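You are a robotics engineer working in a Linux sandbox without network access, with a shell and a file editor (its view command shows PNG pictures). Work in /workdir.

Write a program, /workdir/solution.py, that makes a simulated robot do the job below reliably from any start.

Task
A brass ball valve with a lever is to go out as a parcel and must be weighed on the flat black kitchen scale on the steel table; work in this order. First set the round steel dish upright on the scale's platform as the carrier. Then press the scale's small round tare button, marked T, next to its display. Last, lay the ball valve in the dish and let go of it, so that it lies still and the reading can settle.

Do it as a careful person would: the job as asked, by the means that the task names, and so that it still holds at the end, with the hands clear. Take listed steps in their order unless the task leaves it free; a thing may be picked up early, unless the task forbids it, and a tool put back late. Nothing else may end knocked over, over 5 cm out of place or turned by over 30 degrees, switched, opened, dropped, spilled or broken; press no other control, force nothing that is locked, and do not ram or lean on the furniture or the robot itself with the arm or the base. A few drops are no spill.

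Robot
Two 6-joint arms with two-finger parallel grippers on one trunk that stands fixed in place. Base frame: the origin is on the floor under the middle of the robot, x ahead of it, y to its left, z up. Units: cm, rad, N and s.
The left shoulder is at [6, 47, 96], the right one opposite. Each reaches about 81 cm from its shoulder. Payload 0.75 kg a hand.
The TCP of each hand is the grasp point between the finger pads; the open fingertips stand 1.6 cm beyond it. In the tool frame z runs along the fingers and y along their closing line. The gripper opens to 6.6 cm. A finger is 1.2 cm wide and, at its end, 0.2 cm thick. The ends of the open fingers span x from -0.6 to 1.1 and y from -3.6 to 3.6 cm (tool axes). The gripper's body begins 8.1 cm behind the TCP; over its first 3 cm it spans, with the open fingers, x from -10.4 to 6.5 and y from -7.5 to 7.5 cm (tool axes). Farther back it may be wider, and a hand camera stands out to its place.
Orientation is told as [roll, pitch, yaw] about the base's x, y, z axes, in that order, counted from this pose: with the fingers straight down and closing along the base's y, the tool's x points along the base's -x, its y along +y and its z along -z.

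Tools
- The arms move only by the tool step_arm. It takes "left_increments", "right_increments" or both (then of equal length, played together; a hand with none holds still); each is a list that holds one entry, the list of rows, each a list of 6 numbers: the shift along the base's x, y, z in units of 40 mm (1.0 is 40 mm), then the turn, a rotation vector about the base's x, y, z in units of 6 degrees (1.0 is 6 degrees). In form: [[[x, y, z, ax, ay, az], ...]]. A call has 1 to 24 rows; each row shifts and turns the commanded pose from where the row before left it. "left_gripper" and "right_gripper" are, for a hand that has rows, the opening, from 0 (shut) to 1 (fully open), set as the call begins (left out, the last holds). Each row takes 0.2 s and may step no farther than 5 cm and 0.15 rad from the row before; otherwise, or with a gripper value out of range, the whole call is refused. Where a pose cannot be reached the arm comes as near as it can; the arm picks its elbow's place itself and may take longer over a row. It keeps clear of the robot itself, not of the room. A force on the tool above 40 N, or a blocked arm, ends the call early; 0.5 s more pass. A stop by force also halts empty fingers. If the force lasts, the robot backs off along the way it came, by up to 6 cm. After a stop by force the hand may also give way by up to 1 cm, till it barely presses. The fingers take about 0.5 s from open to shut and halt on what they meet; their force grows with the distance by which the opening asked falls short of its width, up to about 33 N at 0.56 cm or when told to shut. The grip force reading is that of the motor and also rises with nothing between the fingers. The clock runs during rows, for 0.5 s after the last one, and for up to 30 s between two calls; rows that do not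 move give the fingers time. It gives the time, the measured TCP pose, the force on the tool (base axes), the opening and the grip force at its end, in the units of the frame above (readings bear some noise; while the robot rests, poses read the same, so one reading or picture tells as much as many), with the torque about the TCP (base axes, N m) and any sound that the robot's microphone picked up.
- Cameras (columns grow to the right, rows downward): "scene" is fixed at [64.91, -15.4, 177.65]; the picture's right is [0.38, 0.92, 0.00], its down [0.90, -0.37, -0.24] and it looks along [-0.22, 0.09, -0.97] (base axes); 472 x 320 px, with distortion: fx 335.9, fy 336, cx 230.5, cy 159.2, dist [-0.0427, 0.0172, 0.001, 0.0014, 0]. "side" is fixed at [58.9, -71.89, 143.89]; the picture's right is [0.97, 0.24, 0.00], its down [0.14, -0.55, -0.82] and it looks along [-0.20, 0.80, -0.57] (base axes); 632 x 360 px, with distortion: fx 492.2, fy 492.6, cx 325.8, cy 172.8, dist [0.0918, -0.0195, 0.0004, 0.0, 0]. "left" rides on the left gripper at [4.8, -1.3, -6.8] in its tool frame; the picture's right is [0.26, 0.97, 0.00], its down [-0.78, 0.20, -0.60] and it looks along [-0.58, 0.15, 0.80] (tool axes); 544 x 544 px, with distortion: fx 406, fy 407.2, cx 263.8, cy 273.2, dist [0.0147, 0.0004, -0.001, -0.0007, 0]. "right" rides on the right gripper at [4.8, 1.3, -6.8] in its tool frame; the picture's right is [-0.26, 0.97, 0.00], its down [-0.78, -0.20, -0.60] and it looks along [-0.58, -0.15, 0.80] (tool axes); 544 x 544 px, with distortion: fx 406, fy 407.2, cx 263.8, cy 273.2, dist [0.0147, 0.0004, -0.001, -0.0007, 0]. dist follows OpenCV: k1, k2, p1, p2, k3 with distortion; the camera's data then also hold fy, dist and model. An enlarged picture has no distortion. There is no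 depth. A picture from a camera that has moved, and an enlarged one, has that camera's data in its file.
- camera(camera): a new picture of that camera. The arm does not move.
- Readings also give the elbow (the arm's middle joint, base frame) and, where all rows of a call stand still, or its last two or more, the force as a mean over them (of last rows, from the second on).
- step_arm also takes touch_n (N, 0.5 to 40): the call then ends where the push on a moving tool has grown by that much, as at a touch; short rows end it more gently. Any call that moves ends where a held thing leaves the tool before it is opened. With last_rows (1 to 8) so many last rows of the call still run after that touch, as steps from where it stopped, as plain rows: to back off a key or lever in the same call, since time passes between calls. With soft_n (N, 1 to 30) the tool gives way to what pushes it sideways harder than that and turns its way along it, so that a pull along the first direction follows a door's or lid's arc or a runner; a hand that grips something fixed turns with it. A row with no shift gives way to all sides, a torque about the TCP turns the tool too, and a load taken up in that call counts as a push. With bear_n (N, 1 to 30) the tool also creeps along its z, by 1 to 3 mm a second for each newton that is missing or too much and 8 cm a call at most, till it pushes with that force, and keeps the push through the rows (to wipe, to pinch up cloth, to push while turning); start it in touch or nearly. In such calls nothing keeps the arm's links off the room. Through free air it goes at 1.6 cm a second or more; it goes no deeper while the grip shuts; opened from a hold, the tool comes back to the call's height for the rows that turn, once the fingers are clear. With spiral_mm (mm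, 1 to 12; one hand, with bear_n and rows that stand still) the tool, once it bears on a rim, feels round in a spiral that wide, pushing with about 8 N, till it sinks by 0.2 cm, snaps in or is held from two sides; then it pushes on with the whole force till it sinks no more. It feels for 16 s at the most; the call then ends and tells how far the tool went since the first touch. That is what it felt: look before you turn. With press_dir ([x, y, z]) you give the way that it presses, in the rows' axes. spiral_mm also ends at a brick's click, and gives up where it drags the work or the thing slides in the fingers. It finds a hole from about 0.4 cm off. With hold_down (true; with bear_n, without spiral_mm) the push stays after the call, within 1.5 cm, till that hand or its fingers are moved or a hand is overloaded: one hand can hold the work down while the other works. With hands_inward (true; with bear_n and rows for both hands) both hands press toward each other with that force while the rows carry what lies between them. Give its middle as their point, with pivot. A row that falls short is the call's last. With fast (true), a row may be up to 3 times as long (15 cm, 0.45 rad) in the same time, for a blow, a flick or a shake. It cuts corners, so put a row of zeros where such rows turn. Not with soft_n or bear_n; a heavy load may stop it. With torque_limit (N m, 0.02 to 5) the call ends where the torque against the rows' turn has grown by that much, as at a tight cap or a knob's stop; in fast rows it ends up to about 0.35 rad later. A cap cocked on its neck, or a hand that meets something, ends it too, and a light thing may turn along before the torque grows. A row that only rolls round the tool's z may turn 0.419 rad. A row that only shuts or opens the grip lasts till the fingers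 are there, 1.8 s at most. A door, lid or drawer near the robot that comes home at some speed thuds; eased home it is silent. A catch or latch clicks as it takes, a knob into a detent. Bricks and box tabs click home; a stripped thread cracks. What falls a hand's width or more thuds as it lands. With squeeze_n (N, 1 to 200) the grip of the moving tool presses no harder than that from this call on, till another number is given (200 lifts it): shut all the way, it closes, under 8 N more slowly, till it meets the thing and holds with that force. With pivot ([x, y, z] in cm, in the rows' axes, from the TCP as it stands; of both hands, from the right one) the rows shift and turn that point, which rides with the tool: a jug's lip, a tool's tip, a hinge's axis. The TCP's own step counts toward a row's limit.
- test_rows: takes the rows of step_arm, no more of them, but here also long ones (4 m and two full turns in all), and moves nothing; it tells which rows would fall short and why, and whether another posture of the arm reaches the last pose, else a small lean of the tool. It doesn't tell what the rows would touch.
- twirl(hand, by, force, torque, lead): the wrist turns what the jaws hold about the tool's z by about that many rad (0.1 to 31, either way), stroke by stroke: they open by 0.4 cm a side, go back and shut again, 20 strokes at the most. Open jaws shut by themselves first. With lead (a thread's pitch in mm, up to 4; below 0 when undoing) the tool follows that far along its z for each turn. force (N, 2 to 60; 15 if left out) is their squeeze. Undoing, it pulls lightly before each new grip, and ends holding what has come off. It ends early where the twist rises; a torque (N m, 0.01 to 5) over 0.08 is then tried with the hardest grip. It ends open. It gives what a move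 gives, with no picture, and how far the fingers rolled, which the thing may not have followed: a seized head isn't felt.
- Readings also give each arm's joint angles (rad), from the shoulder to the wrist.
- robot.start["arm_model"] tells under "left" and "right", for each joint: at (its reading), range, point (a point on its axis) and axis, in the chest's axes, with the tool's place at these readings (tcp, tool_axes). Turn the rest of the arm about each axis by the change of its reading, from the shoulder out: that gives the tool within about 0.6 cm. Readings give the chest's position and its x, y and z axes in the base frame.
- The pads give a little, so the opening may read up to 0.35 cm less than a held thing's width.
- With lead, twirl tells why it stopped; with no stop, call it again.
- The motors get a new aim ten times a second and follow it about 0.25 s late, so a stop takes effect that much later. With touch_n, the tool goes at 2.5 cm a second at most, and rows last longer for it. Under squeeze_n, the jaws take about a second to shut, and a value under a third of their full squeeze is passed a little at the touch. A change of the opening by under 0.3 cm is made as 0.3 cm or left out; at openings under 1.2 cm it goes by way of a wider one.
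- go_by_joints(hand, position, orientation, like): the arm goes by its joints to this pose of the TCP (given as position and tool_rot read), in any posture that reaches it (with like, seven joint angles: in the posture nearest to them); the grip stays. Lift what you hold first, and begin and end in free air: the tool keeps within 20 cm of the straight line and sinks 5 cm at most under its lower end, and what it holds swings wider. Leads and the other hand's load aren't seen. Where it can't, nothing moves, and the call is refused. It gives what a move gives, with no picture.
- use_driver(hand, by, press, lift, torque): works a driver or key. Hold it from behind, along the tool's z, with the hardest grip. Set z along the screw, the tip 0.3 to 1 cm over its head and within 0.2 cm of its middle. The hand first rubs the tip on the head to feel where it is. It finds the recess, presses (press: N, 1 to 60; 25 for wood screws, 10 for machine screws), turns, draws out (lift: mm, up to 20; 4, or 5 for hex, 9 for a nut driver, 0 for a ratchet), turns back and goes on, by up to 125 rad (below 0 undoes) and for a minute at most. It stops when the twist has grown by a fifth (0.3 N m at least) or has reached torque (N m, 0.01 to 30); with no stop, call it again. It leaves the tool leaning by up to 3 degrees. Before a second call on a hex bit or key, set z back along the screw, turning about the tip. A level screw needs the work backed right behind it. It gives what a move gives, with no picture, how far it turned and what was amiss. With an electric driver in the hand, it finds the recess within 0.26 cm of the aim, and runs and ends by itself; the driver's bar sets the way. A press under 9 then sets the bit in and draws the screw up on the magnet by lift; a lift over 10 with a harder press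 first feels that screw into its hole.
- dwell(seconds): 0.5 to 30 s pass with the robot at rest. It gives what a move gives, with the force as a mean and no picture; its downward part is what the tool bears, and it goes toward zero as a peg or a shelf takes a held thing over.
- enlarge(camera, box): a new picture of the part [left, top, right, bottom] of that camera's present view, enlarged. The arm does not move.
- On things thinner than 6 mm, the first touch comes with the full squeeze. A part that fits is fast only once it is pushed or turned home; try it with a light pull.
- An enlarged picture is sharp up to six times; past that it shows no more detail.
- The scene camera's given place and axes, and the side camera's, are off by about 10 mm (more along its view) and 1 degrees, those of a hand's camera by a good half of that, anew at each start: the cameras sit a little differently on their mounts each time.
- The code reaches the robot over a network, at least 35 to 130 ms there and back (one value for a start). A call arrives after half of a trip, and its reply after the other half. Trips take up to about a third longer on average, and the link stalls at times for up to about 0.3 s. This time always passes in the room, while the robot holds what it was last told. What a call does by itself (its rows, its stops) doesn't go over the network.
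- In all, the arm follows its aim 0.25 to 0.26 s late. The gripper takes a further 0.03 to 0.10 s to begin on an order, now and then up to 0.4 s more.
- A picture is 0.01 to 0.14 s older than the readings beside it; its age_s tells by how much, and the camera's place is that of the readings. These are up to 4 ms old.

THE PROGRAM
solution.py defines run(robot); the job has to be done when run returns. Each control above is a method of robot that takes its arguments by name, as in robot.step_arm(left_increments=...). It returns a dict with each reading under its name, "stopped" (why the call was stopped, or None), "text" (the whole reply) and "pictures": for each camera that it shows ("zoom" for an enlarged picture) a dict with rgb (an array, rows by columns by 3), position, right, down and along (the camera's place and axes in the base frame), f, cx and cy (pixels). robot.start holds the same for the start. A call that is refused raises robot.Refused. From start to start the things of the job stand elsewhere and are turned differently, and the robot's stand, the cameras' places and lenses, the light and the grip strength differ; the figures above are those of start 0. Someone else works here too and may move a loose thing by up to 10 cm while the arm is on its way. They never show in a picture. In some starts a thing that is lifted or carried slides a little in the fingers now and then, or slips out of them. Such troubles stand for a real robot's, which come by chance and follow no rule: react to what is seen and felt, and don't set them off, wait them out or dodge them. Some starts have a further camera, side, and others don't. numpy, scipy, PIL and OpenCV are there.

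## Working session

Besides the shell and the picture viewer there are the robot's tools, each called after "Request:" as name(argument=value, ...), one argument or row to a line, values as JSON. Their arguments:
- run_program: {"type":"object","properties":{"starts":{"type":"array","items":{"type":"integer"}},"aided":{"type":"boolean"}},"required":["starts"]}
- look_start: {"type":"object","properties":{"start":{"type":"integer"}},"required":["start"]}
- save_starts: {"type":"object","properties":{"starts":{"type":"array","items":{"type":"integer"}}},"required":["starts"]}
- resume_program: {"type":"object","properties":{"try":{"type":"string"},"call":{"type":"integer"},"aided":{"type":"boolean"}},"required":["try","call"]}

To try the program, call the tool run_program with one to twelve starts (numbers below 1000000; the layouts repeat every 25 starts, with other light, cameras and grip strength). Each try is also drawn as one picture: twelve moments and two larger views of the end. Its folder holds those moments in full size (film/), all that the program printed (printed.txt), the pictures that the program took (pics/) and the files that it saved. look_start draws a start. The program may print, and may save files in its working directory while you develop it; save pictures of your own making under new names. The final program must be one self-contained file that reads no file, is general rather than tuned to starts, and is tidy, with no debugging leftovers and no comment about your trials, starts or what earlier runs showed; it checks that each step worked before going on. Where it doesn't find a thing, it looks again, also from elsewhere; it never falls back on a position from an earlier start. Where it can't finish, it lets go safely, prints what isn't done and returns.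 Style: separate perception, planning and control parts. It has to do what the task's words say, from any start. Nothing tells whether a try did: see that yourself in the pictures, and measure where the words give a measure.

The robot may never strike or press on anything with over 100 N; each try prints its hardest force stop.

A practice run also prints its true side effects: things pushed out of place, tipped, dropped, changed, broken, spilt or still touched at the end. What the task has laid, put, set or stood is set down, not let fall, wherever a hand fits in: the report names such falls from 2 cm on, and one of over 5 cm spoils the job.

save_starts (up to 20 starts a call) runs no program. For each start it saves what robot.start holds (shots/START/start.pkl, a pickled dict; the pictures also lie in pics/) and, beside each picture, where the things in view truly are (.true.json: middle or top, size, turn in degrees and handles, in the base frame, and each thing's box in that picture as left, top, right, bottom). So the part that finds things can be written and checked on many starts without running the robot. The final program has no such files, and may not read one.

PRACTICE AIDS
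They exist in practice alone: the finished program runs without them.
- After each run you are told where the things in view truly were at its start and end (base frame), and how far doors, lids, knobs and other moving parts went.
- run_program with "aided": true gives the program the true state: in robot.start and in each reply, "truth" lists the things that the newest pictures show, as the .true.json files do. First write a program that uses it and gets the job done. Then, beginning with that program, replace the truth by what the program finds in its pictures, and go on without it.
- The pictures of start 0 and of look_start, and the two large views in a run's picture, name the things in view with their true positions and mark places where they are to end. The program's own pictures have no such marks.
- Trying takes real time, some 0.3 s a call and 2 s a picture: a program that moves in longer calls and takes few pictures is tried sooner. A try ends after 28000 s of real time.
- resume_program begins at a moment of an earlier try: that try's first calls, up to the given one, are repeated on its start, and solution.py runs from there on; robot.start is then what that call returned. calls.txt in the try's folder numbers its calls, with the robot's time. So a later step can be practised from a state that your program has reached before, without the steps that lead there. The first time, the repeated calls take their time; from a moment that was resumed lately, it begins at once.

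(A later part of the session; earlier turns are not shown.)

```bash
        gap = np.minimum(world.gap_to_supports(points).reshape(-1, len(radii)) + allowance,
                         world.gap_to_things(points).reshape(-1, len(radii))) - radii
        total[part] += barrier(1.2 + margin - gap.min(1), 0.5)
        if load is not None:
            balls, radius = thing_balls(load.name)
            points = apply(flat[part] @ inverse(load.hold), balls).reshape(-1, 3)
            gap = np.minimum(world.gap_to_supports(points), world.gap_to_things(points)) - radius
            total[part] += barrier(1.2 - gap.reshape(-1, len(balls)).min(1), 0.4)
    return total.reshape(tools.shape[:-2])


@dataclass
class Grip:
    """A way to hold a thing; the tool's poses are given in the thing's level frame."""
    name: str
    take: np.ndarray  # as the fingers shut
    hold: np.ndarray  # when the thing, sagging a little, hangs level
    opening: float  # on the way in and out
    width: tuple  # the least and most that the shut fingers may read
    doubt: float  # how much less it is liked than the best of grips


def level_frame(pose):
    return shift(*origin(pose)) @ turn("z", heading(pose))


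def is_upright(valve):
    return valve[2, 2] > 0.8


def grips_for(name, pose):
    """The dish is held by its wall; the valve by its body, or by the nut that the lever leaves free."""
    if name == "dish":
        return [Grip(name, *(turn("z", angle) @ shift(-6.9, 0, 3.0) @ leaning(0, lean * DEG, roll)
                             @ shift(-0.25, 0, 0) for lean in (15, 19)), 4.2, (0.08, 0.9), 0.0)
                for angle in np.arange(0, 360, 15) * DEG for roll in (-np.pi / 2, np.pi / 2)]
    places = [(-2.95, (2.1, 3.2), 1.5)]
    if is_upright(pose):
        places += [(0.0, (2.8, 3.6), 0.0), (2.95, (2.1, 3.2), 2.5)]
    grips = []
    for (place, width, doubt) in places:
        for way, lean, opening in zip(*grid((0, np.pi), np.arange(0, 58, 7) * DEG, (FULL_OPENING, 5.0))):
            tool = shift(place, 0, 0) @ leaning(way, lean) @ shift(-0.25, 0, -0.6)
            fingers = apply(level_frame(pose) @ tool, finger_corners(width[1], np.arange(6.0)).reshape(-1, 3))
            if gap_to_lever(apply(inverse(pose), fingers)).min() > 0.3:
                grips.append(Grip(name, tool, tool, opening, width,
                                  doubt + lean ** 2 + 0.5 * (FULL_OPENING - opening)))
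    return grips


def backed_off(tool):
    """The pose from which the open fingers go in, and to which they come out."""
    return shift(0, 0, 1.8) @ tool @ shift(0, 0, -5.0)


def carrying_lift(name, final):
    """How far above its resting place a thing is carried; the valve has to clear the dish's rim."""
    return DISH_HEIGHT + 1.3 if final and name == "valve" else 2.0


def handling_strain(arm, world, grip, places, lift, taking):
    """The strain of taking a thing at these places, or of setting it down there."""
    tools = places @ (grip.take if taking else grip.hold)
    return np.maximum.reduce([strain(arm, world, poses, grip.opening)
                              for poses in (tools, shift(0, 0, lift) @ tools, backed_off(tools))])


def final_places(world, name):
    """Where the thing may end, and how much less each place is liked than the very middle."""
    yaws = np.arange(0, 360, 10) * DEG
    if name == "dish":
        return shift(*apply(world.scale, PAN)) @ turn("z", yaws), 0 * yaws
    yaw, along, across = grid(yaws, (-0.9, 0.0, 0.9), (-1.2, 0.0, 1.2))
    middle = shift(*origin(world.dish)[:2], world.resting_height(name, world.dish))
    return middle @ turn("z", yaw) @ shift(along, across, 0), 1.5 * along ** 2 + 0.5 * across ** 2


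def spare_places(world, name):
    """Free places on the table where one hand can leave a thing for the other."""
    low, high = world.proven_top.min(0), world.proven_top.max(0)
    x, y = grid(np.arange(low[0], high[0], 2.5), np.arange(low[1], high[1], 2.5))
    inside = np.array([cv2.pointPolygonTest(world.proven_top, (float(a), float(b)), True)
                       for a, b in zip(x, y)])
    height = world.table + (VALVE_BORE_HEIGHT if name == "valve" else 0.0)
    places = shift(x, y, height)[inside > (6.0 if name == "dish" else 4.0)]
    places = (places[:, None] @ turn("z", np.arange(0, 360, 15) * DEG)).reshape(-1, 4, 4)
    balls, radius = thing_balls(name)
    points, others = apply(places, balls), replace(world.without(name), table=-np.inf)
    room = (np.minimum(others.gap_to_supports(points), others.gap_to_things(points)) - radius).min(1)
    return places[room > 1.2], barrier(2.0 - room[room > 1.2], 0.8)


@dataclass
class Transfer:
    hand: str
    grip: Grip
    place: np.ndarray
    final: bool
    cost: float


class TransferPlanner:
    """Chooses hand, grip and place that bring a thing to its goal, or where another hand can."""
    RELAY_COST = 5.0

    def __init__(self, arms, world, name):
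        self.arms, self.world, self.name = arms, world.without(name), name
        self.pose = getattr(world, name)
        self.finals, self.final_doubt = final_places(world, name)
        self.spares, self.spare_doubt = spare_places(world, name)
        self.onward = None

    def costs(self, hand, grip, places, final=False, taking=False):
        lift = carrying_lift(self.name, final)
        cost = handling_strain(self.arms[hand], self.world, grip, places, lift, taking)
        return np.where(cost < STRAIN_LIMIT, cost, np.inf)

    def finish(self, hand, grip):
        cost = self.costs(hand, grip, self.finals, final=True) + self.final_doubt + self.swing(self.finals)
        return Transfer(hand, grip, self.finals[cost.argmin()], True, cost.min())

    def swing(self, places):
        angle = np.linalg.norm(rotation_between(level_frame(self.pose), places), axis=-1)
        return 0.2 * angle + 0.02 * distance(self.pose, places)

    def onward_costs(self):
        """For each spare place, the least cost of going on from there to the goal."""
        if self.onward is None:
            self.onward = np.full(len(self.spares), np.inf)
            grips = [grip for grip in grips_for(self.name, self.pose) if grip.opening != 5.0]
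            for hand in self.arms:
                for grip in grips:
                    rest = grip.doubt + self.finish(hand, grip).cost
                    if np.isfinite(rest):
                        self.onward = np.minimum(
                            self.onward, rest + self.costs(hand, grip, self.spares, taking=True))
        return self.onward

    def set_down(self, hand, grip):
        """The best place for the thing once it is held in this way."""
        best = self.finish(hand, grip)
        if best.cost > self.RELAY_COST and len(self.spares):
            useful = np.isfinite(self.onward_costs())
            if useful.any():
                places = self.spares[useful]
                cost = (self.RELAY_COST + self.costs(hand, grip, places) + self.swing(places)
                        + (self.onward + self.spare_doubt)[useful])
                if cost.min() < best.cost:
                    best = Transfer(hand, grip, places[cost.argmin()], False, cost.min())
        return best

    def plan(self, favourite=None):
        """The best transfer from where the thing is, or None."""
        takes = [(grip.doubt + float(self.costs(hand, grip, level_frame(self.pose), taking=True))
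                  - 1.5 * (hand == favourite), hand, grip)
                 for hand in self.arms for grip in grips_for(self.name, self.pose)]
        best = None
        for cost, hand, grip in sorted(takes, key=lambda take: take[0]):
            if cost >= (best.cost if best else np.inf):
                break
            transfer = self.set_down(hand, grip)
            if cost + transfer.cost < (best.cost if best else np.inf):
                best = replace(transfer, cost=cost + transfer.cost)
        return best


FINGERTIP = shift(-0.47, 0, -1.567)  # the tool's pose, seen from the tip of the shut fingers


def plan_press(arms, world):
    """The hand and the tool's pose with the shut fingers' tip on the tare button."""
    options = []
    for hand, arm in arms.items():
        button = world.scale @ shift(*BUTTON)
        way, lean = grid(np.arange(-60, 61, 15) * DEG, np.arange(0, 41, 5) * DEG)
        tools = shift(*origin(button)) @ leaning(arm.bearing(button) + way, lean) @ FINGERTIP
        cost = np.maximum(strain(arm, world, tools, 0.0), strain(arm, world, shift(0, 0, 4) @ tools, 0.0))
        cost += 0.3 * way ** 2 + 4 * lean ** 2
        options.append((cost.min(), hand, tools[cost.argmin()]))
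    cost, hand, tool = min(options, key=lambda option: option[0])
    if cost > STRAIN_LIMIT:
        raise Setback("no hand reaches the tare button")
    return hand, tool


def plan_viewpoint(arm, world, mount, target, reach, like=None):
    """A tool pose from which the camera sees a point from about reach cm, above the fingertips."""
    way, lean, factor = grid(np.arange(-90, 91, 15) * DEG, np.arange(-20, 46, 5) * DEG, (1, 1.2, 1.5, 1.9))
    place = shift(*target)
    in_tool = apply(mount, np.outer(reach * factor, (-0.03, -0.19, 0.98)))
    tools = place @ leaning(arm.bearing(place) + way, lean) @ shift(*-in_tool.T)
    cost = strain(arm, world, tools, FULL_OPENING, margin=2.5) + 2 * (factor - 1) + 1.5 * lean ** 2
    sight = np.linspace(origin(tools @ mount), target, 14, axis=1)
    cost += barrier(2.0 - World(bottle=world.bottle).gap_to_things(sight[:, :-4]).min(1), 1.0)
    cost += 0.4 * (abs(way) if like is None else np.linalg.norm(rotation_between(like, tools), axis=-1))
    if cost.min() > STRAIN_LIMIT:
        raise Setback("no place to look from")
    return tools[cost.argmin()]


def plan_route(arm, world, start, goal, opening, load=None):
    """Tool poses to pass on the way to a goal. A carried thing stays level and low."""
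    random = np.random.default_rng(0)
    steps = np.linspace(0, 1, 13)[1:]
    margin = 0.0 if load else 1.0
    ends = strain(arm, world, np.stack([start, goal]), opening, margin, load)
    for stops, count in ((1, 300), (2, 1500)):
        boldness = np.linspace(0, 1, count)[:, None, None]
        vias = blend(start, goal, np.sort(random.uniform(0.1, 0.9, (count, stops))))
        vias[..., :3, 3] += boldness * random.normal((0, 0, 2), (10, 10, 4), (count, stops, 3))
        tilt = 0.0 if load else 0.3
        vias = twisted(vias, boldness * random.normal(0, (tilt, tilt, 0.9 * stops), (count, stops, 3)))
        knots = np.concatenate([np.tile(start, (count, 1, 1, 1)), vias, np.tile(goal, (count, 1, 1, 1))], 1)
        paths = blend(knots[:, :-1, None], knots[:, 1:, None], steps).reshape(count, -1, 4, 4)
        strains = strain(arm, world, paths, opening, margin, load)
        legs = (np.linalg.norm(np.diff(origin(knots), axis=1), axis=-1)
                + 10 * np.linalg.norm(rotation_between(knots[:, :-1], knots[:, 1:]), axis=-1))
        effort = strains + (0.5 * (paths[..., 2, 3] - min(start[2, 3], goal[2, 3])) if load else 0.0)
        cost = ((1 + effort.reshape(count, stops + 1, -1).mean(-1)) * legs).sum(1)
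        cost[strains.max(1) > max(STRAIN_LIMIT / 2, 1.3 * ends.max())] = np.inf
        if np.isfinite(cost.min()):
            return list(knots[cost.argmin(), 1:])
    raise Setback("no free way for the hand")
E
cat > src/d_control.py <<'E'


# ======================================================================================== Control

class Arm(Linkage):
    """Moves one hand. Each joint is aimed past its goal by the slack that its friction takes up."""
    SLACK = np.array([0.004, 0.020, 0.012, 0.006, 0.010, 0.006])

    def __init__(self, robot, hand):
        side = 1 if hand == "left" else -1
        super().__init__(np.add(robot.start["chest position"], (6.0, 47.0 * side, 0.0)))
        self.robot, self.hand = robot, hand
        self.home = shift(29.0, 33.0 * side, 110.0) @ leaning(0.0, 0.0)
        self.state = robot.start
        self.opening = FULL_OPENING
        self.rebase()

    def rebase(self):
        """Take the commanded pose to lie where the tool is, as it does after a stop."""
        self.aim = self.measured()
        self.way = np.zeros(6)
        self.offset, self.tilt = np.zeros(3), np.eye(4)

    def measured(self):
        pose = shift(*self.state[f"{self.hand}_position"])
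        pose[:3, :3] = Rotation.from_euler("xyz", self.state[f"{self.hand}_tool_rot"]).as_matrix()
        return pose @ turn("y", np.pi)

    def pose(self):
        return twisted(self.measured(), self.skew)

    def width(self):
        return self.state[f"{self.hand}_gripper_width"]

    def send(self, aims, **options):
        """Command the tool through these poses, a row for each."""
        rows = []
        for aim in aims:
            step, twist = origin(aim) - origin(self.aim), rotation_between(self.aim, aim)
            count = 1 + int(max(np.linalg.norm(step) / 4.5, np.linalg.norm(twist) / 0.14))
            rows += [(np.r_[step / 4.0, twist / (6 * DEG)] / count).tolist()] * count
            self.aim = aim
        for first in range(0, len(rows), 24):
            self.state = self.robot.step_arm(**{f"{self.hand}_increments": [rows[first:first + 24]]}, **options)
            if self.state["stopped"]:
                self.rebase()
                raise Setback(f"the {self.hand} arm was stopped: {self.state['stopped']}")

    def aims_for(self, tools, since):
        """The commands that make the tool pass these poses, coming from the pose since."""
        last, aims = self.joints(self.as_read(since)), []
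        for joints in self.joints(self.as_read(tools)):
            moving = abs(joints - last) > 0.0015
            self.way = np.where(moving, np.sign(joints - last), self.way)
            last = np.where(moving, joints, last)
            aims.append(shift(*self.offset) @ self.reading(joints + self.SLACK * self.way) @ self.tilt)
        return aims

    def move(self, knots, pace=2.5, tolerance=np.inf):
        """Go through the poses at pace cm a row, and on till the tool is within tolerance."""
        goal = knots[-1]
        for _ in range(4):
            ends = np.stack([self.pose(), *knots])
            legs = np.maximum(np.linalg.norm(np.diff(origin(ends), axis=0), axis=1) / pace, np.linalg.norm(
                rotation_between(ends[:-1], ends[1:]), axis=1) / min(0.1, 0.06 * pace)) + 1e-6
            marks = np.r_[0, np.cumsum(legs)]
            even = np.linspace(0, 1, int(1.25 * marks[-1]) + 2)[1:]
            along = marks[-1] * (even - 0.4 * np.sin(2 * np.pi * even) / (2 * np.pi))
            leg = np.searchsorted(marks, along).clip(1, len(legs)) - 1
            aims = self.aims_for(blend(ends[leg], ends[leg + 1], (along - marks[leg]) / legs[leg]), ends[0])
            self.send(aims + aims[-1:])
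            miss = origin(goal) - origin(self.pose())
            if np.linalg.norm(miss) > 3.5:
                self.rebase()
                raise Setback(f"the {self.hand} hand did not get to its goal")
            self.offset += miss
            self.tilt = self.tilt @ inverse(shift(*miss) @ self.pose()) @ goal
            if np.linalg.norm(miss) < tolerance:
                return
            knots = [goal]

    def feel_down(self, depth, press):
        """Sink by up to depth cm till the tool stays press cm behind; tells whether it did."""
        start = last = self.pose()
        for sunk in np.arange(0.4, depth + press + 0.4, 0.4):
            goal = shift(0, 0, -sunk) @ start
            self.send(self.aims_for(blend(last, goal, (0.5, 1.0)), last))
            last = goal
            if self.pose()[2, 3] - goal[2, 3] > press:
                return True
        return False

    def ease(self):
        """Stop pressing, without moving."""
        self.way = np.zeros(6)
        self.send([shift(*self.offset) @ self.measured() @ self.tilt])

    def set_opening(self, opening):
        if opening != self.opening:
            self.opening = opening
            self.send([self.aim] * 4, **{f"{self.hand}_gripper": opening / FULL_OPENING})
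E
cat > src/e_job.py <<'E'


# ======================================================================================== The job

class Eyes:
    """Takes pictures and keeps what has been learnt of the cameras' true places."""

    def __init__(self, robot):
        self.robot = robot
        self.fixed = {name: np.eye(4) for name in ("scene", "side") if name in robot.start["pictures"]}
        self.latest = {}
        self.mounts = {}

    def from_room(self, camera):
        view = View(self.robot.camera(camera=camera)["pictures"][camera])
        self.latest[camera] = view
        view.pose = self.fixed[camera] @ view.pose
        view.pivot = origin(view.pose)
        return view

    def close_up(self, camera, point, radius):
        """An enlarged view of a fixed camera round a point, or None if it doesn't show it."""
        whole = self.latest[camera]
        if not whole.shows(point):
            return None
        size = np.array(whole.size)
        half = size * min(radius * whole.pixels_per_cm(point) / size[1], 0.5)
        centre = whole.pixels(point).clip(half, size - half)
        box = [int(value) for value in (*(centre - half), *(centre + half))]
        view = View(self.robot.enlarge(camera=camera, box=box)["pictures"]["zoom"])
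        view.pose = self.fixed[camera] @ view.pose
        view.pivot = origin(view.pose)
        return view

    def register(self, camera, scale):
        """Correct a fixed camera's place, so that it sees the scale where a hand has seen it."""
        view = self.latest[camera]
        fit = find_scale(view, scale, spreads(camera=0.7 * DEG, level=1.4, height=1.2))
        if fit:
            pose = shift(*(origin(scale) - origin(fit.pose))) @ twisted(view.pose, fit.camera_turn)
            self.fixed[camera] = pose @ inverse(view.pose) @ self.fixed[camera]
            view.pose, view.pivot = pose, origin(pose)

    def from_hand(self, arm):
        view = View(self.robot.camera(camera=arm.hand)["pictures"][arm.hand])
        if arm.hand not in self.mounts:
            fit = finger_outline(arm.width()).fit(view, arm.measured(), spreads(0.4 * DEG, 0.6, 0.6), 6000, 0.3)
            if fit.score < 0.7:
                raise Setback(f"the {arm.hand} camera doesn't show its fingers clearly")
            self.mounts[arm.hand] = inverse(fit.pose) @ twisted(view.pose, fit.camera_turn)
        view.pose, view.pivot = arm.pose() @ self.mounts[arm.hand], origin(arm.pose())
        for finger in finger_corners(arm.width(), (0.0, 5.5)):
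            view.cover(apply(arm.pose(), finger.reshape(-1, 3)))
        return view


class Job:
    def __init__(self, robot):
        self.robot = robot
        self.arms = {hand: Arm(robot, hand) for hand in HANDS}
        self.eyes = Eyes(robot)
        self.world = World()
        self.calibrated = False
        self.tared = False

    # ---- Moving about

    def travel(self, arm, goal, load=None, tolerance=np.inf):
        world = self.world.without(load.name) if load else self.world
        opening = arm.width() if load else arm.opening
        arm.move(plan_route(arm, world, arm.pose(), goal, opening, load), 1.6 if load else 3.0, tolerance)

    def go_home(self):
        for arm in self.arms.values():
            if np.linalg.norm(origin(arm.pose()) - origin(arm.home)) > 3:
                self.travel(arm, arm.home)
            arm.set_opening(FULL_OPENING)

    def look(self, arm, target, reach, like=None):
        self.travel(arm, plan_viewpoint(arm, self.world, self.eyes.mounts[arm.hand], target, reach, like))
        arm.set_opening(FULL_OPENING)
        return self.eyes.from_hand(arm)

    # ---- Finding things

    def sight(self, name, view, loose, anywhere=False):
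        """Look for a thing in a view, near its last place first; loose is the camera's spread."""
        world, last = self.world, getattr(self.world, name)
        spread = spreads(camera=loose, height=0.5)
        if name == "scale":
            if world.dish is not None:
                view = hidden_by_dish(view, world.dish)
            fit = None if last is None else find_scale(view, last, spread + spreads(level=1.2, yaw=1 * DEG))
            if not fit and anywhere:
                fit = find_scale(view, shift(55, 0, world.table + SCALE_HEIGHT),
                                 spreads(loose, 19.0, 0.8, 90 * DEG))
            return fit
        guess = shift(52, 0, 0) if last is None else last.copy()
        for _ in range(2):
            guess[2, 3] = world.resting_height(name, guess)
            if name == "valve":
                fit = find_valve(view, guess[2, 3], spread)
            else:
                fit = None if last is None else find_dish(view, guess, spread + spreads(level=1.2))
                if not fit and anywhere:
                    fit = find_dish(view, guess, spread + spreads(level=21.0))
            if not fit or abs(world.resting_height(name, fit.pose) - guess[2, 3]) < 0.5:
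                break
            guess = last = fit.pose.copy()
        return fit

    def survey(self):
        """With the hands at home, find all three things, by the fixed cameras if they can."""
        self.go_home()
        missing = ["scale", "dish", "valve"]
        for camera in self.eyes.fixed:
            view = self.eyes.from_room(camera)
            for name in list(missing):
                fit = self.sight(name, view, 0.0, anywhere=True)
                if fit:
                    missing.remove(name)
                    self.note(name, fit.pose, steady=1.2)
            if not missing:
                return
        for name in missing:
            self.search(name)

    def search(self, name):
        """Sweep the table with the hands' cameras for a thing."""
        last = getattr(self.world, name)
        places = [] if last is None else [origin(last)]
        places += [(x, y, self.world.table) for x in (46, 64) for y in (-12, 14, -30, 32)]
        for place in places:
            arm = self.arms["left" if place[1] > 0 else "right"]
            if arm.hand not in self.eyes.mounts:
                self.eyes.from_hand(arm)
            view = self.look(arm, np.array(place, float), 36.0)
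            fit = self.sight(name, view, (1.5 if self.calibrated else 3.5) * DEG, anywhere=True)
            self.go_home()
            if fit:
                return self.note(name, fit.pose)
        raise Setback(f"the {name} is nowhere to be seen")

    def note(self, name, pose, steady=0.0):
        """Keep a thing's new pose, unless it differs from the last by less than steady cm."""
        last, probes = getattr(self.world, name), np.array([(4.0, 0, 0), (-4.0, 0, 0), (0, 0, 2.0)])
        if last is None or np.linalg.norm((apply(pose, probes) - apply(last, probes))[:, :2], axis=1).max() >= steady:
            setattr(self.world, name, pose)

    def calibrate(self):
        """Learn from the scale how each hand's camera and the fixed ones truly stand."""
        world, poses = self.world, {}
        for arm in self.arms.values():
            self.eyes.from_hand(arm)
        self.note_bottle(self.eyes.latest.values())
        for hand, arm in self.arms.items():
            for reach in (34.0, 44.0):
                view = hidden_by_dish(self.look(arm, origin(world.scale), reach), world.dish)
                fit = find_scale(view, world.scale, spreads(4 * DEG, 1.6, 0.9, 0.6 * DEG))
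                if fit:
                    break
            else:
                raise Setback(f"the {hand} camera doesn't find the scale")
            arm.skew = rotation_between(arm.measured(), twisted(arm.pose(), fit.camera_turn))
            poses[hand] = fit.pose
            self.go_home()
        world.scale = poses[max(poses, key=lambda hand: -distance(poses[hand], self.arms[hand].home))]
        world.table = world.scale[2, 3] - SCALE_HEIGHT
        for camera in self.eyes.latest:
            self.eyes.register(camera, world.scale)
        world.dish = world.valve = None
        self.calibrated = True
        self.survey()
        self.note_bottle([*self.eyes.latest.values(), *map(self.eyes.from_hand, self.arms.values())])
        corners = np.concatenate([
            apply(world.scale, np.concatenate(rounded_box(np.zeros(3), SCALE_HALF, 2.0, 4.0))),
            apply(world.dish, circle((0, 0, 0), DISH_RIM, 24)),
            apply(level_frame(world.valve), circle((0, 0, 0), VALVE_HALF, 12))])
        world.proven_top = cv2.convexHull(corners[:, :2].astype(np.float32))[:, 0]

    def note_bottle(self, views):
        fits = list(filter(None, (find_bottle(view, self.world.table) for view in views)))
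        if fits:
            self.world.bottle = max(fits, key=lambda fit: fit.score).pose

    def inspect(self, arm, name, like):
        """Measure a thing closely with the camera of the hand that is to take it."""
        for reach in {"dish": (27.0, 38.0), "valve": (21.0, 34.0)}[name]:
            view = self.look(arm, origin(getattr(self.world, name)), reach, like)
            fit = self.sight(name, view, 1.5 * DEG, anywhere=True)
            if fit:
                return self.note(name, fit.pose)
        raise Setback(f"the {name} is no longer where it was seen")

    # ---- The steps

    def plan_transfer(self, name, favourite=None):
        transfer = TransferPlanner(self.arms, self.world, name).plan(favourite)
        if not transfer:
            raise Setback(f"no hand can take the {name} where it is")
        return transfer

    def transfer(self, name):
        """Bring the dish or the valve to its goal, or to where the other hand can take over."""
        transfer = self.plan_transfer(name)
        arm = self.arms[transfer.hand]
        self.inspect(arm, name, level_frame(getattr(self.world, name)) @ transfer.grip.take)
        transfer = self.plan_transfer(name, transfer.hand)
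        if transfer.hand == arm.hand:
            self.take(arm, transfer.grip)
            self.put(arm, transfer.grip)

    def take(self, arm, grip):
        name = grip.name
        seen = getattr(self.world, name)
        self.travel(arm, backed_off(level_frame(seen) @ grip.take))
        fit = self.sight(name, self.eyes.from_hand(arm), 1.5 * DEG)
        if not fit or distance(fit.pose, seen) > 1.5:
            raise Setback(f"the {name} has been moved")
        self.note(name, fit.pose)
        tool = level_frame(fit.pose) @ grip.take
        arm.set_opening(grip.opening)
        arm.move([backed_off(tool), blend(tool, backed_off(tool), 0.25)], 1.2)
        arm.move([tool], 0.6, tolerance=0.2)
        arm.set_opening(0.0)
        self.check_hold(arm, grip)

    def check_hold(self, arm, grip):
        if not grip.width[0] < arm.width() < grip.width[1]:
            raise Setback(f"the fingers don't hold the {grip.name}")

    def put(self, arm, grip):
        name = grip.name
        frame = level_frame(getattr(self.world, name))
        transfer = TransferPlanner(self.arms, self.world, name).set_down(arm.hand, grip)
        arm.move([shift(0, 0, carrying_lift(name, False)) @ frame @ grip.hold], 0.7)
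        self.check_hold(arm, grip)
        tool = transfer.place @ grip.hold
        self.travel(arm, shift(0, 0, carrying_lift(name, transfer.final)) @ tool, grip, tolerance=0.5)
        self.check_hold(arm, grip)
        arm.move([shift(0, 0, 1.2) @ tool], 0.7, tolerance=0.3)
        arm.feel_down(2.4, 0.6)
        arm.ease()
        arm.set_opening(grip.opening)
        setattr(self.world, name, transfer.place @ inverse(frame) @ getattr(self.world, name))
        arm.move([backed_off(arm.pose())], 1.0)

    def tare(self):
        hand, tool = plan_press(self.arms, self.world)
        arm = self.arms[hand]
        view = self.look(arm, apply(self.world.scale, np.add(DISPLAY, BUTTON) / 2), 20.0, tool)
        fit = self.sight("scale", view, 1.5 * DEG)
        if not fit:
            raise Setback("the scale is no longer where it was seen")
        self.note("scale", fit.pose)
        tool = plan_press({hand: arm}, self.world)[1]
        arm.set_opening(0.0)
        self.travel(arm, shift(0, 0, 3.5) @ tool)
        arm.move([shift(0, 0, 1.0) @ tool], 0.7, tolerance=0.15)
        arm.feel_down(2.0, 0.8)
        arm.move([shift(0, 0, 4.0) @ tool], 1.0)
        self.go_home()
        self.tared = bool(self.display_is_zero())

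    def display_is_zero(self):
        """Read the display, by a fixed camera if one can, else by a hand's."""
        middle = apply(self.world.scale, DISPLAY)
        for camera in self.eyes.latest:
            view = self.eyes.close_up(camera, middle, 9.0)
            fit = view and self.sight("scale", view, 0.0)
            answer = fit and read_display(view, fit.pose)
            if answer is not None:
                return answer
        view = self.look(self.arms[plan_press(self.arms, self.world)[0]], middle, 20.0)
        fit = self.sight("scale", view, 1.5 * DEG)
        if fit:
            view.pose = twisted(view.pose, fit.camera_turn, view.pivot)
        return fit and read_display(view, fit.pose)

    def undone(self):
        """The steps that are still to do, in their order."""
        world = self.world
        if world.scale is None or world.dish is None or not world.dish_is_placed():
            self.tared = False
            return ["dish", "tare", "valve"]
        if not self.tared:
            return ["tare", "valve"]
        return [] if world.valve_is_in_dish() else ["valve"]

    def run(self):
        for _ in range(24):
            try:
                self.survey()
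                if not self.calibrated:
                    self.calibrate()
                steps = self.undone()
                if not steps:
                    print("Done: the dish is on the scale, the scale is tared and the valve lies in the dish.")
                    return
                if steps[0] == "tare":
                    self.tare()
                else:
                    self.transfer(steps[0])
            except Setback as setback:
                print("Setback:", setback)
                self.recover()

    def recover(self):
        for arm in self.arms.values():
            if arm.pose()[2, 3] < self.world.table + 9:
                arm.set_opening(FULL_OPENING)
                arm.move([backed_off(arm.pose())], 1.0)


def hidden_by_dish(view, dish):
    """A copy of the view in which what the dish hides is left out."""
    view = copy.copy(view)
    view.clear = view.clear.copy()
    view.cover(apply(dish, thing_balls("dish")[0] * (1.08, 1.08, 1.05)))
    return view


def run(robot):
    Job(robot).run()
E
sed -i 's/^from dataclasses import dataclass, replace/import copy\nfrom dataclasses import dataclass, replace/' src/a_common.py
cat > /tmp/b.py <<'E'
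exec(open('/workdir/dev/lib.py').read())
for s in range(40):
    d,T=load(s); b=np.array(T['kitchen scale']['centre'][:2])+(20,-44); out=[]
    for n in ('scene','side','right','left'):
        v=View(d['pictures'][n])
        if n in HANDS:
            for f in finger_corners(6.6,(0,5.5)): v.cover(apply(rpose(d,n),f.reshape(-1,3)))
        t0=time.time(); f=find_bottle(v,85)
        out.append('%s %s'%(n,'-'*28 if not f else '%.2f %5.1f %5.1f %4.0f %.1fs  '%(f.score,*(origin(f.pose)[:2]-b),heading(f.pose)/DEG,time.time()-t0)))
    print(s,*out)
E
python /tmp/b.py
```

```text
0 scene 0.70  -0.4  -3.0  120 0.1s   side 0.55   2.8   9.8   40 0.2s   right 0.86  -1.6  -2.2   80 0.2s   left ----------------------------
1 scene ---------------------------- side 0.74   0.8   0.4  100 0.2s   right 0.95  -3.6  -0.4  100 0.2s   left ----------------------------
2 scene 0.74  -1.6  -1.2  100 0.0s   side ---------------------------- right 0.95   2.0  -0.8   80 0.1s   left ----------------------------
3 scene 0.57   4.2  -2.6   80 0.1s   side 0.75  -0.2   1.0  100 0.1s   right 0.88   2.2   6.2  100 0.1s   left ----------------------------
4 scene 0.54   1.2  -4.2  100 0.2s   side 0.61   1.2   9.0   60 0.2s   right 0.83  -3.6  -1.8  100 0.2s   left ----------------------------
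5 scene 0.53   0.8  -0.4  120 0.2s   side 0.81  -0.4   0.0  100 0.2s   right 0.86  -0.8  -0.8   80 0.2s   left ----------------------------
6 scene 0.64   0.8  -0.6   80 0.1s   side 0.79   0.4  -1.4  100 0.1s   right 0.94   2.4   0.6   80 0.1s   left ----------------------------
7 scene ---------------------------- side 0.61  -0.0   0.1   80 0.1s   right 0.88   4.8   0.1   80 0.1s   left ----------------------------
8 scene 0.62   2.5  -3.8   80 0.1s   side 0.66   0.5  -1.0   80 0.1s   right 0.91   0.5   1.8  100 0.1s   left ----------------------------
9 scene 0.64   2.8  -5.0   80 0.0s   side 0.73   0.8   1.0   80 0.1s   right 0.90  -0.0   3.0   80 0.1s   left ----------------------------
10 scene 0.64   1.4   0.9  100 0.1s   side ---------------------------- right 0.77   6.6  -0.3   80 0.1s   left ----------------------------
11 scene ---------------------------- side 0.86  -1.4  -0.2  100 0.2s   right 0.88   0.6  -3.4   80 0.1s   left ----------------------------
12 scene 0.75   1.2  -1.2  100 0.1s   side ---------------------------- right 0.87   5.2   0.0   80 0.1s   left ----------------------------
13 scene 0.73  -1.3  -1.4  100 0.1s   side 0.79   1.5  -2.2  100 0.2s   right 0.88  -4.5   1.0  100 0.1s   left ----------------------------
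14 scene 0.74  -1.2   0.0   80 0.1s   side 0.79  -1.2  -0.4  100 0.3s   right 0.86   0.4  -2.0   80 0.1s   left ----------------------------
15 scene 0.58  -0.4  -5.8  100 0.1s   side 0.46   0.8   9.8   80 0.2s   right 0.87  -5.6   1.0  100 0.2s   left ----------------------------
16 scene 0.70  -1.5   0.2  100 0.1s   side 0.49   4.1  12.6   40 0.2s   right 0.91  -0.3  -0.6   80 0.2s   left ----------------------------
17 scene ---------------------------- side 0.78   1.2   1.2  100 0.2s   right 0.94  -0.8  -0.8  100 0.2s   left ----------------------------
18 scene 0.66   0.8  -2.0  100 0.1s   side ---------------------------- right 0.92   4.4   0.4   80 0.1s   left ----------------------------
19 scene 0.60   2.4  -0.8  160 0.1s   side 0.63   2.4   3.6  100 0.1s   right 0.93  -0.8   2.0  100 0.1s   left ----------------------------
20 scene ---------------------------- side 0.61  -0.8   0.0   80 0.1s   right 0.93   1.2  -2.4  100 0.1s   left ----------------------------
21 scene 0.71   4.0  -2.4   80 0.1s   side ---------------------------- right 0.89  -2.4  -3.2   80 0.2s   left ----------------------------
22 scene 0.59  -0.2  -2.6  100 0.1s   side 0.68  -0.2   0.2  100 0.1s   right 0.93   2.2  -1.8  100 0.1s   left ----------------------------
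23 scene 0.68  -1.0  -0.2  100 0.2s   side 0.79   2.6   1.0  100 0.2s   right 0.91  -2.6   3.8   80 0.1s   left ----------------------------
24 scene 0.71  -1.2  -1.5  100 0.1s   side 0.50  -1.6   4.9   80 0.1s   right 0.76   6.8  -3.9   80 0.1s   left ----------------------------
25 scene 0.66  -0.0  -1.4  100 0.1s   side 0.83   0.8   1.0  100 0.1s   right 0.90  -0.4  -1.8  100 0.1s   left ----------------------------
26 scene 0.61   0.4   1.2  100 0.1s   side 0.54   1.2   2.0    0 1.0s   right 0.97  -3.2  -0.4  100 0.2s   left ----------------------------
27 scene 0.60  -2.0  -1.2   80 0.1s   side 0.61   0.4   0.0  100 0.2s   right 0.94   2.4  -1.2   80 0.1s   left ----------------------------
28 scene 0.60   1.8  -2.2   80 0.1s   side 0.69   1.0   1.4  100 0.1s   right 0.95   0.6   5.0  100 0.1s   left ----------------------------
29 scene 0.73  -0.8   0.2  100 0.1s   side 0.70  -0.8   1.0   80 0.1s   right 0.94  -3.2  -2.6   60 0.2s   left ----------------------------
30 scene 0.65  -0.4  -1.6   80 0.1s   side 0.68   1.2   0.4   80 0.1s   right 0.87  -0.0   0.4  100 0.1s   left ----------------------------
31 scene 0.64   0.8  -2.2   80 0.1s   side 0.74   1.6   1.8  100 0.1s   right 0.89   4.4  -0.2   80 0.1s   left ----------------------------
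32 scene 0.58   1.2  -1.1   80 0.1s   side 0.87  -1.2   1.3  100 0.1s   right 0.85   3.6   0.1  100 0.1s   left ----------------------------
33 scene 0.61   0.5  -3.0   80 0.1s   side ---------------------------- right 0.89   0.5   1.0  100 0.2s   left ----------------------------
34 scene 0.74   3.2  -3.0   80 0.1s   side 0.64   0.4   0.6  100 0.1s   right 0.91  -0.0   2.6  100 0.1s   left ----------------------------
35 scene 0.72  -0.2   3.3  100 0.2s   side ---------------------------- right 0.95   2.6   0.1   80 0.1s   left ----------------------------
36 scene 0.69  -0.6  -0.2  100 0.1s   side 0.45   7.0   5.8   20 0.4s   right 0.90   0.2  -2.2   80 0.1s   left ----------------------------
37 scene ---------------------------- side 0.71  -0.4   0.8  100 0.2s   right 0.75   8.0  -0.4   80 0.1s   left ----------------------------
38 scene 0.79  -0.5  -1.4  100 0.1s   side ---------------------------- right 0.76  -5.7   3.8  100 0.2s   left ----------------------------
39 scene ---------------------------- side 0.80  -0.0   1.6  100 0.1s   right 0.95  -1.6  -2.4  100 0.1s   left ----------------------------
```

```bash
cd /workdir && ls -la . src dev runs && cat src/a_common.py
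```

```text
.:
total 60
drwxr-xr-x  9 agent agent 4096 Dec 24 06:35 .
drwxr-xr-x 22 root  root  4096 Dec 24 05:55 ..
drwxr-xr-x  2 agent agent 4096 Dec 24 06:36 dev
-rw-r--r--  1 agent agent  731 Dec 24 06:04 mont.py
drwxr-xr-x  2 agent agent 4096 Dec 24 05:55 pics
drwxr-xr-x  6 agent agent 4096 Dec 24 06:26 runs
drwxr-xr-x 42 agent agent 4096 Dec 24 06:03 shots
-rw-r--r--  1 agent agent 4153 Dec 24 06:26 solution.py
drwxr-xr-x  2 agent agent 4096 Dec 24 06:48 src
drwxr-xr-x  3 agent agent 4096 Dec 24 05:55 start0
-rw-r--r--  1 agent agent  661 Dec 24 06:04 tab.py
-rw-r--r--  1 agent agent  276 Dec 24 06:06 truth.py
drwxr-xr-x  2 agent agent 4096 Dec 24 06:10 v

dev:
total 76
drwxr-xr-x 2 agent agent 4096 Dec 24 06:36 .
drwxr-xr-x 9 agent agent 4096 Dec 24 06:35 ..
-rw-r--r-- 1 agent agent 1066 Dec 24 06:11 a1.py
-rw-r--r-- 1 agent agent  999 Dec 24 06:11 a2.py
-rw-r--r-- 1 agent agent 1465 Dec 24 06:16 a3.py
-rw-r--r-- 1 agent agent 1382 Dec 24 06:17 a4.py
-rw-r--r-- 1 agent agent 3598 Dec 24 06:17 a5.py
-rw-r--r-- 1 agent agent  992 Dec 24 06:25 a6.py
-rw-r--r-- 1 agent agent  596 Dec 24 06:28 a7.py
-rw-r--r-- 1 agent agent 1940 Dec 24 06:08 base.py
-rw-r--r-- 1 agent agent 1465 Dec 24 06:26 base2.py
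-rw-r--r-- 1 agent agent 1324 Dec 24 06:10 cam.py
-rw-r--r-- 1 agent agent 1325 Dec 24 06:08 e1.py
-rw-r--r-- 1 agent agent 2045 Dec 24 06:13 e2.py
-rw-r--r-- 1 agent agent 2935 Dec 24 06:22 e3.py
-rw-r--r-- 1 agent agent  748 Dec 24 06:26 e4.py
-rw-r--r-- 1 agent agent 2551 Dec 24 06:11 fit.py
-rw-r--r-- 1 agent agent 1116 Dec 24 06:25 kin.py
-rw-r--r-- 1 agent agent 2319 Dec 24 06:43 lib.py

runs:
total 24
drwxr-xr-x 6 agent agent 4096 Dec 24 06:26 .
drwxr-xr-x 9 agent agent 4096 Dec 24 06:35 ..
drwxr-xr-x 4 agent agent 4096 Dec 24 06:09 003_start0
drwxr-xr-x 4 agent agent 4096 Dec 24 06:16 004_start10
drwxr-xr-x 4 agent agent 4096 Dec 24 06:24 005_start25
drwxr-xr-x 4 agent agent 4096 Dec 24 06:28 006_start32

src:
total 84
drwxr-xr-x 2 agent agent  4096 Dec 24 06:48 .
drwxr-xr-x 9 agent agent  4096 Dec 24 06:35 ..
-rw-r--r-- 1 agent agent  4704 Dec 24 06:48 a_common.py
-rw-r--r-- 1 agent agent 23287 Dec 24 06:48 b_perception.py
-rw-r--r-- 1 agent agent 18448 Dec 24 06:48 c_planning.py
-rw-r--r-- 1 agent agent  4714 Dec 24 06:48 d_control.py
-rw-r--r-- 1 agent agent 14518 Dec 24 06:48 e_job.py
"""Weigh the ball valve: dish on the scale, tare, valve in the dish.

The parts are perception (models fitted to pictures), planning (grips, places and routes within
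reach and clear of things), control (moves that allow for the soft joints) and the job itself.
Lengths are in cm, angles in rad, and poses are 4 x 4 matrices in the base frame.
"""
import copy
from dataclasses import dataclass, replace

import cv2
import numpy as np
from scipy.spatial.transform import Rotation

DEG = np.pi / 180
HANDS = ("left", "right")

# Sizes of the things. The scale's x runs from its display to its far end, and its pose lies on
# its top. The dish's pose lies under its floor. The valve's pose lies on its bore, x toward the
# lever's grip and z along the stem.
TABLE_HEIGHT = 85.0
SCALE_HALF = (11.0, 8.5)
SCALE_HEIGHT = 1.8
PAN = (1.8, 0.0, 0.0)
DISPLAY = (-8.6, 0.0, 0.0)
DISPLAY_HALF = (1.2, 3.0)
BUTTON = (-8.6, -5.5, 0.3)
BUTTON_RADIUS = 0.85
DISH_RIM, DISH_HEIGHT = 7.4, 4.1
DISH_FLOOR, DISH_FLOOR_EDGE = 6.3, 1.17
VALVE_HALF, VALVE_RADIUS, VALVE_BORE_HEIGHT = 4.25, 1.7, 1.75
BOTTLE_HALF, BOTTLE_HEIGHT = (3.9, 2.5), 22.5
FULL_OPENING = 6.6


class Setback(Exception):
    """A step did not work; the job looks again and tries anew."""


# ======================================================================================= Geometry

def shift(x, y, z):
    """Translations; the arguments broadcast."""
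    offset = np.stack(np.broadcast_arrays(x, y, z), -1)
    pose = np.tile(np.eye(4), offset.shape[:-1] + (1, 1))
    pose[..., :3, 3] = offset
    return pose


def turn(axis, angle):
    """Rotations about the axis "x", "y" or "z"."""
    i, j = {"x": (1, 2), "y": (2, 0), "z": (0, 1)}[axis]
    pose = np.tile(np.eye(4), np.shape(angle) + (1, 1))
    pose[..., i, i] = pose[..., j, j] = np.cos(angle)
    pose[..., j, i] = np.sin(angle)
    pose[..., i, j] = -np.sin(angle)
    return pose


def twisted(pose, rotvec, pivot=None):
    """The pose turned by a rotation vector about a pivot (its own origin if none is given)."""
    rotvec = np.asarray(rotvec, float)
    matrix = Rotation.from_rotvec(rotvec.reshape(-1, 3)).as_matrix()
    matrix = matrix.reshape(rotvec.shape[:-1] + (3, 3))
    axes = matrix @ pose[..., :3, :3]
    result = np.broadcast_to(pose, axes.shape[:-2] + (4, 4)).copy()
    result[..., :3, :3] = axes
    if pivot is not None:
        result[..., :3, 3] = pivot + matrix @ (origin(pose) - pivot)
    return result


def inverse(pose):
    result = np.array(pose)
    result[..., :3, :3] = np.swapaxes(pose[..., :3, :3], -1, -2)
    result[..., :3, 3] = -np.einsum("...ji,...j->...i", pose[..., :3, :3], origin(pose))
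    return result


def apply(pose, points):
    """Points given in a pose's frame, expressed in the frame that the pose is given in."""
    points = np.asarray(points, float)
    offset = origin(pose) if points.ndim == 1 else origin(pose)[..., None, :]
    return points @ np.swapaxes(pose[..., :3, :3], -1, -2) + offset


def origin(pose):
    return pose[..., :3, 3]


def heading(pose):
    return np.arctan2(pose[..., 1, 0], pose[..., 0, 0])


def rotation_between(first, second):
    """The rotation vectors that take the first axes to the second."""
    matrix = second[..., :3, :3] @ np.swapaxes(first[..., :3, :3], -1, -2)
    vectors = Rotation.from_matrix(matrix.reshape(-1, 3, 3)).as_rotvec()
    return vectors.reshape(matrix.shape[:-1])


def blend(first, second, share):
    """Poses on the straight way from the first to the second."""
    share = np.asarray(share, float)[..., None]
    result = twisted(first, share * rotation_between(first, second))
    result[..., :3, 3] += share * (origin(second) - origin(first))
    return result


def distance(first, second):
    """The level distance between two poses."""
    return np.linalg.norm((origin(first) - origin(second))[..., :2], axis=-1)


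def grid(*values):
    """Every combination of the values, one flat array for each."""
    return [axis.ravel() for axis in np.meshgrid(*values, indexing="ij")]


def leaning(direction, lean, roll=0.0):
    """Tool axes with the fingers down, leaning toward a direction and rolled about themselves."""
    return turn("z", direction) @ turn("y", -np.asarray(lean)) @ turn("z", roll) @ turn("y", np.pi)


def finger_corners(opening, depths):
    """Corners of both fingers' sections at these depths behind their tips (tool frame)."""
    side, depth, front, outer = grid((-1, 1), depths, (0, 1), (0, 1))
    x = np.where(front, 0.968 + 0.207 * depth, -0.023 - 0.346 * depth)
    y = opening / 2 + np.where(outer, 0.203 + 0.417 * depth, 0.093 * depth)
    return np.stack([x, side * y, 1.567 - depth], -1).reshape(2, len(depths), 2, 2, 3)
```

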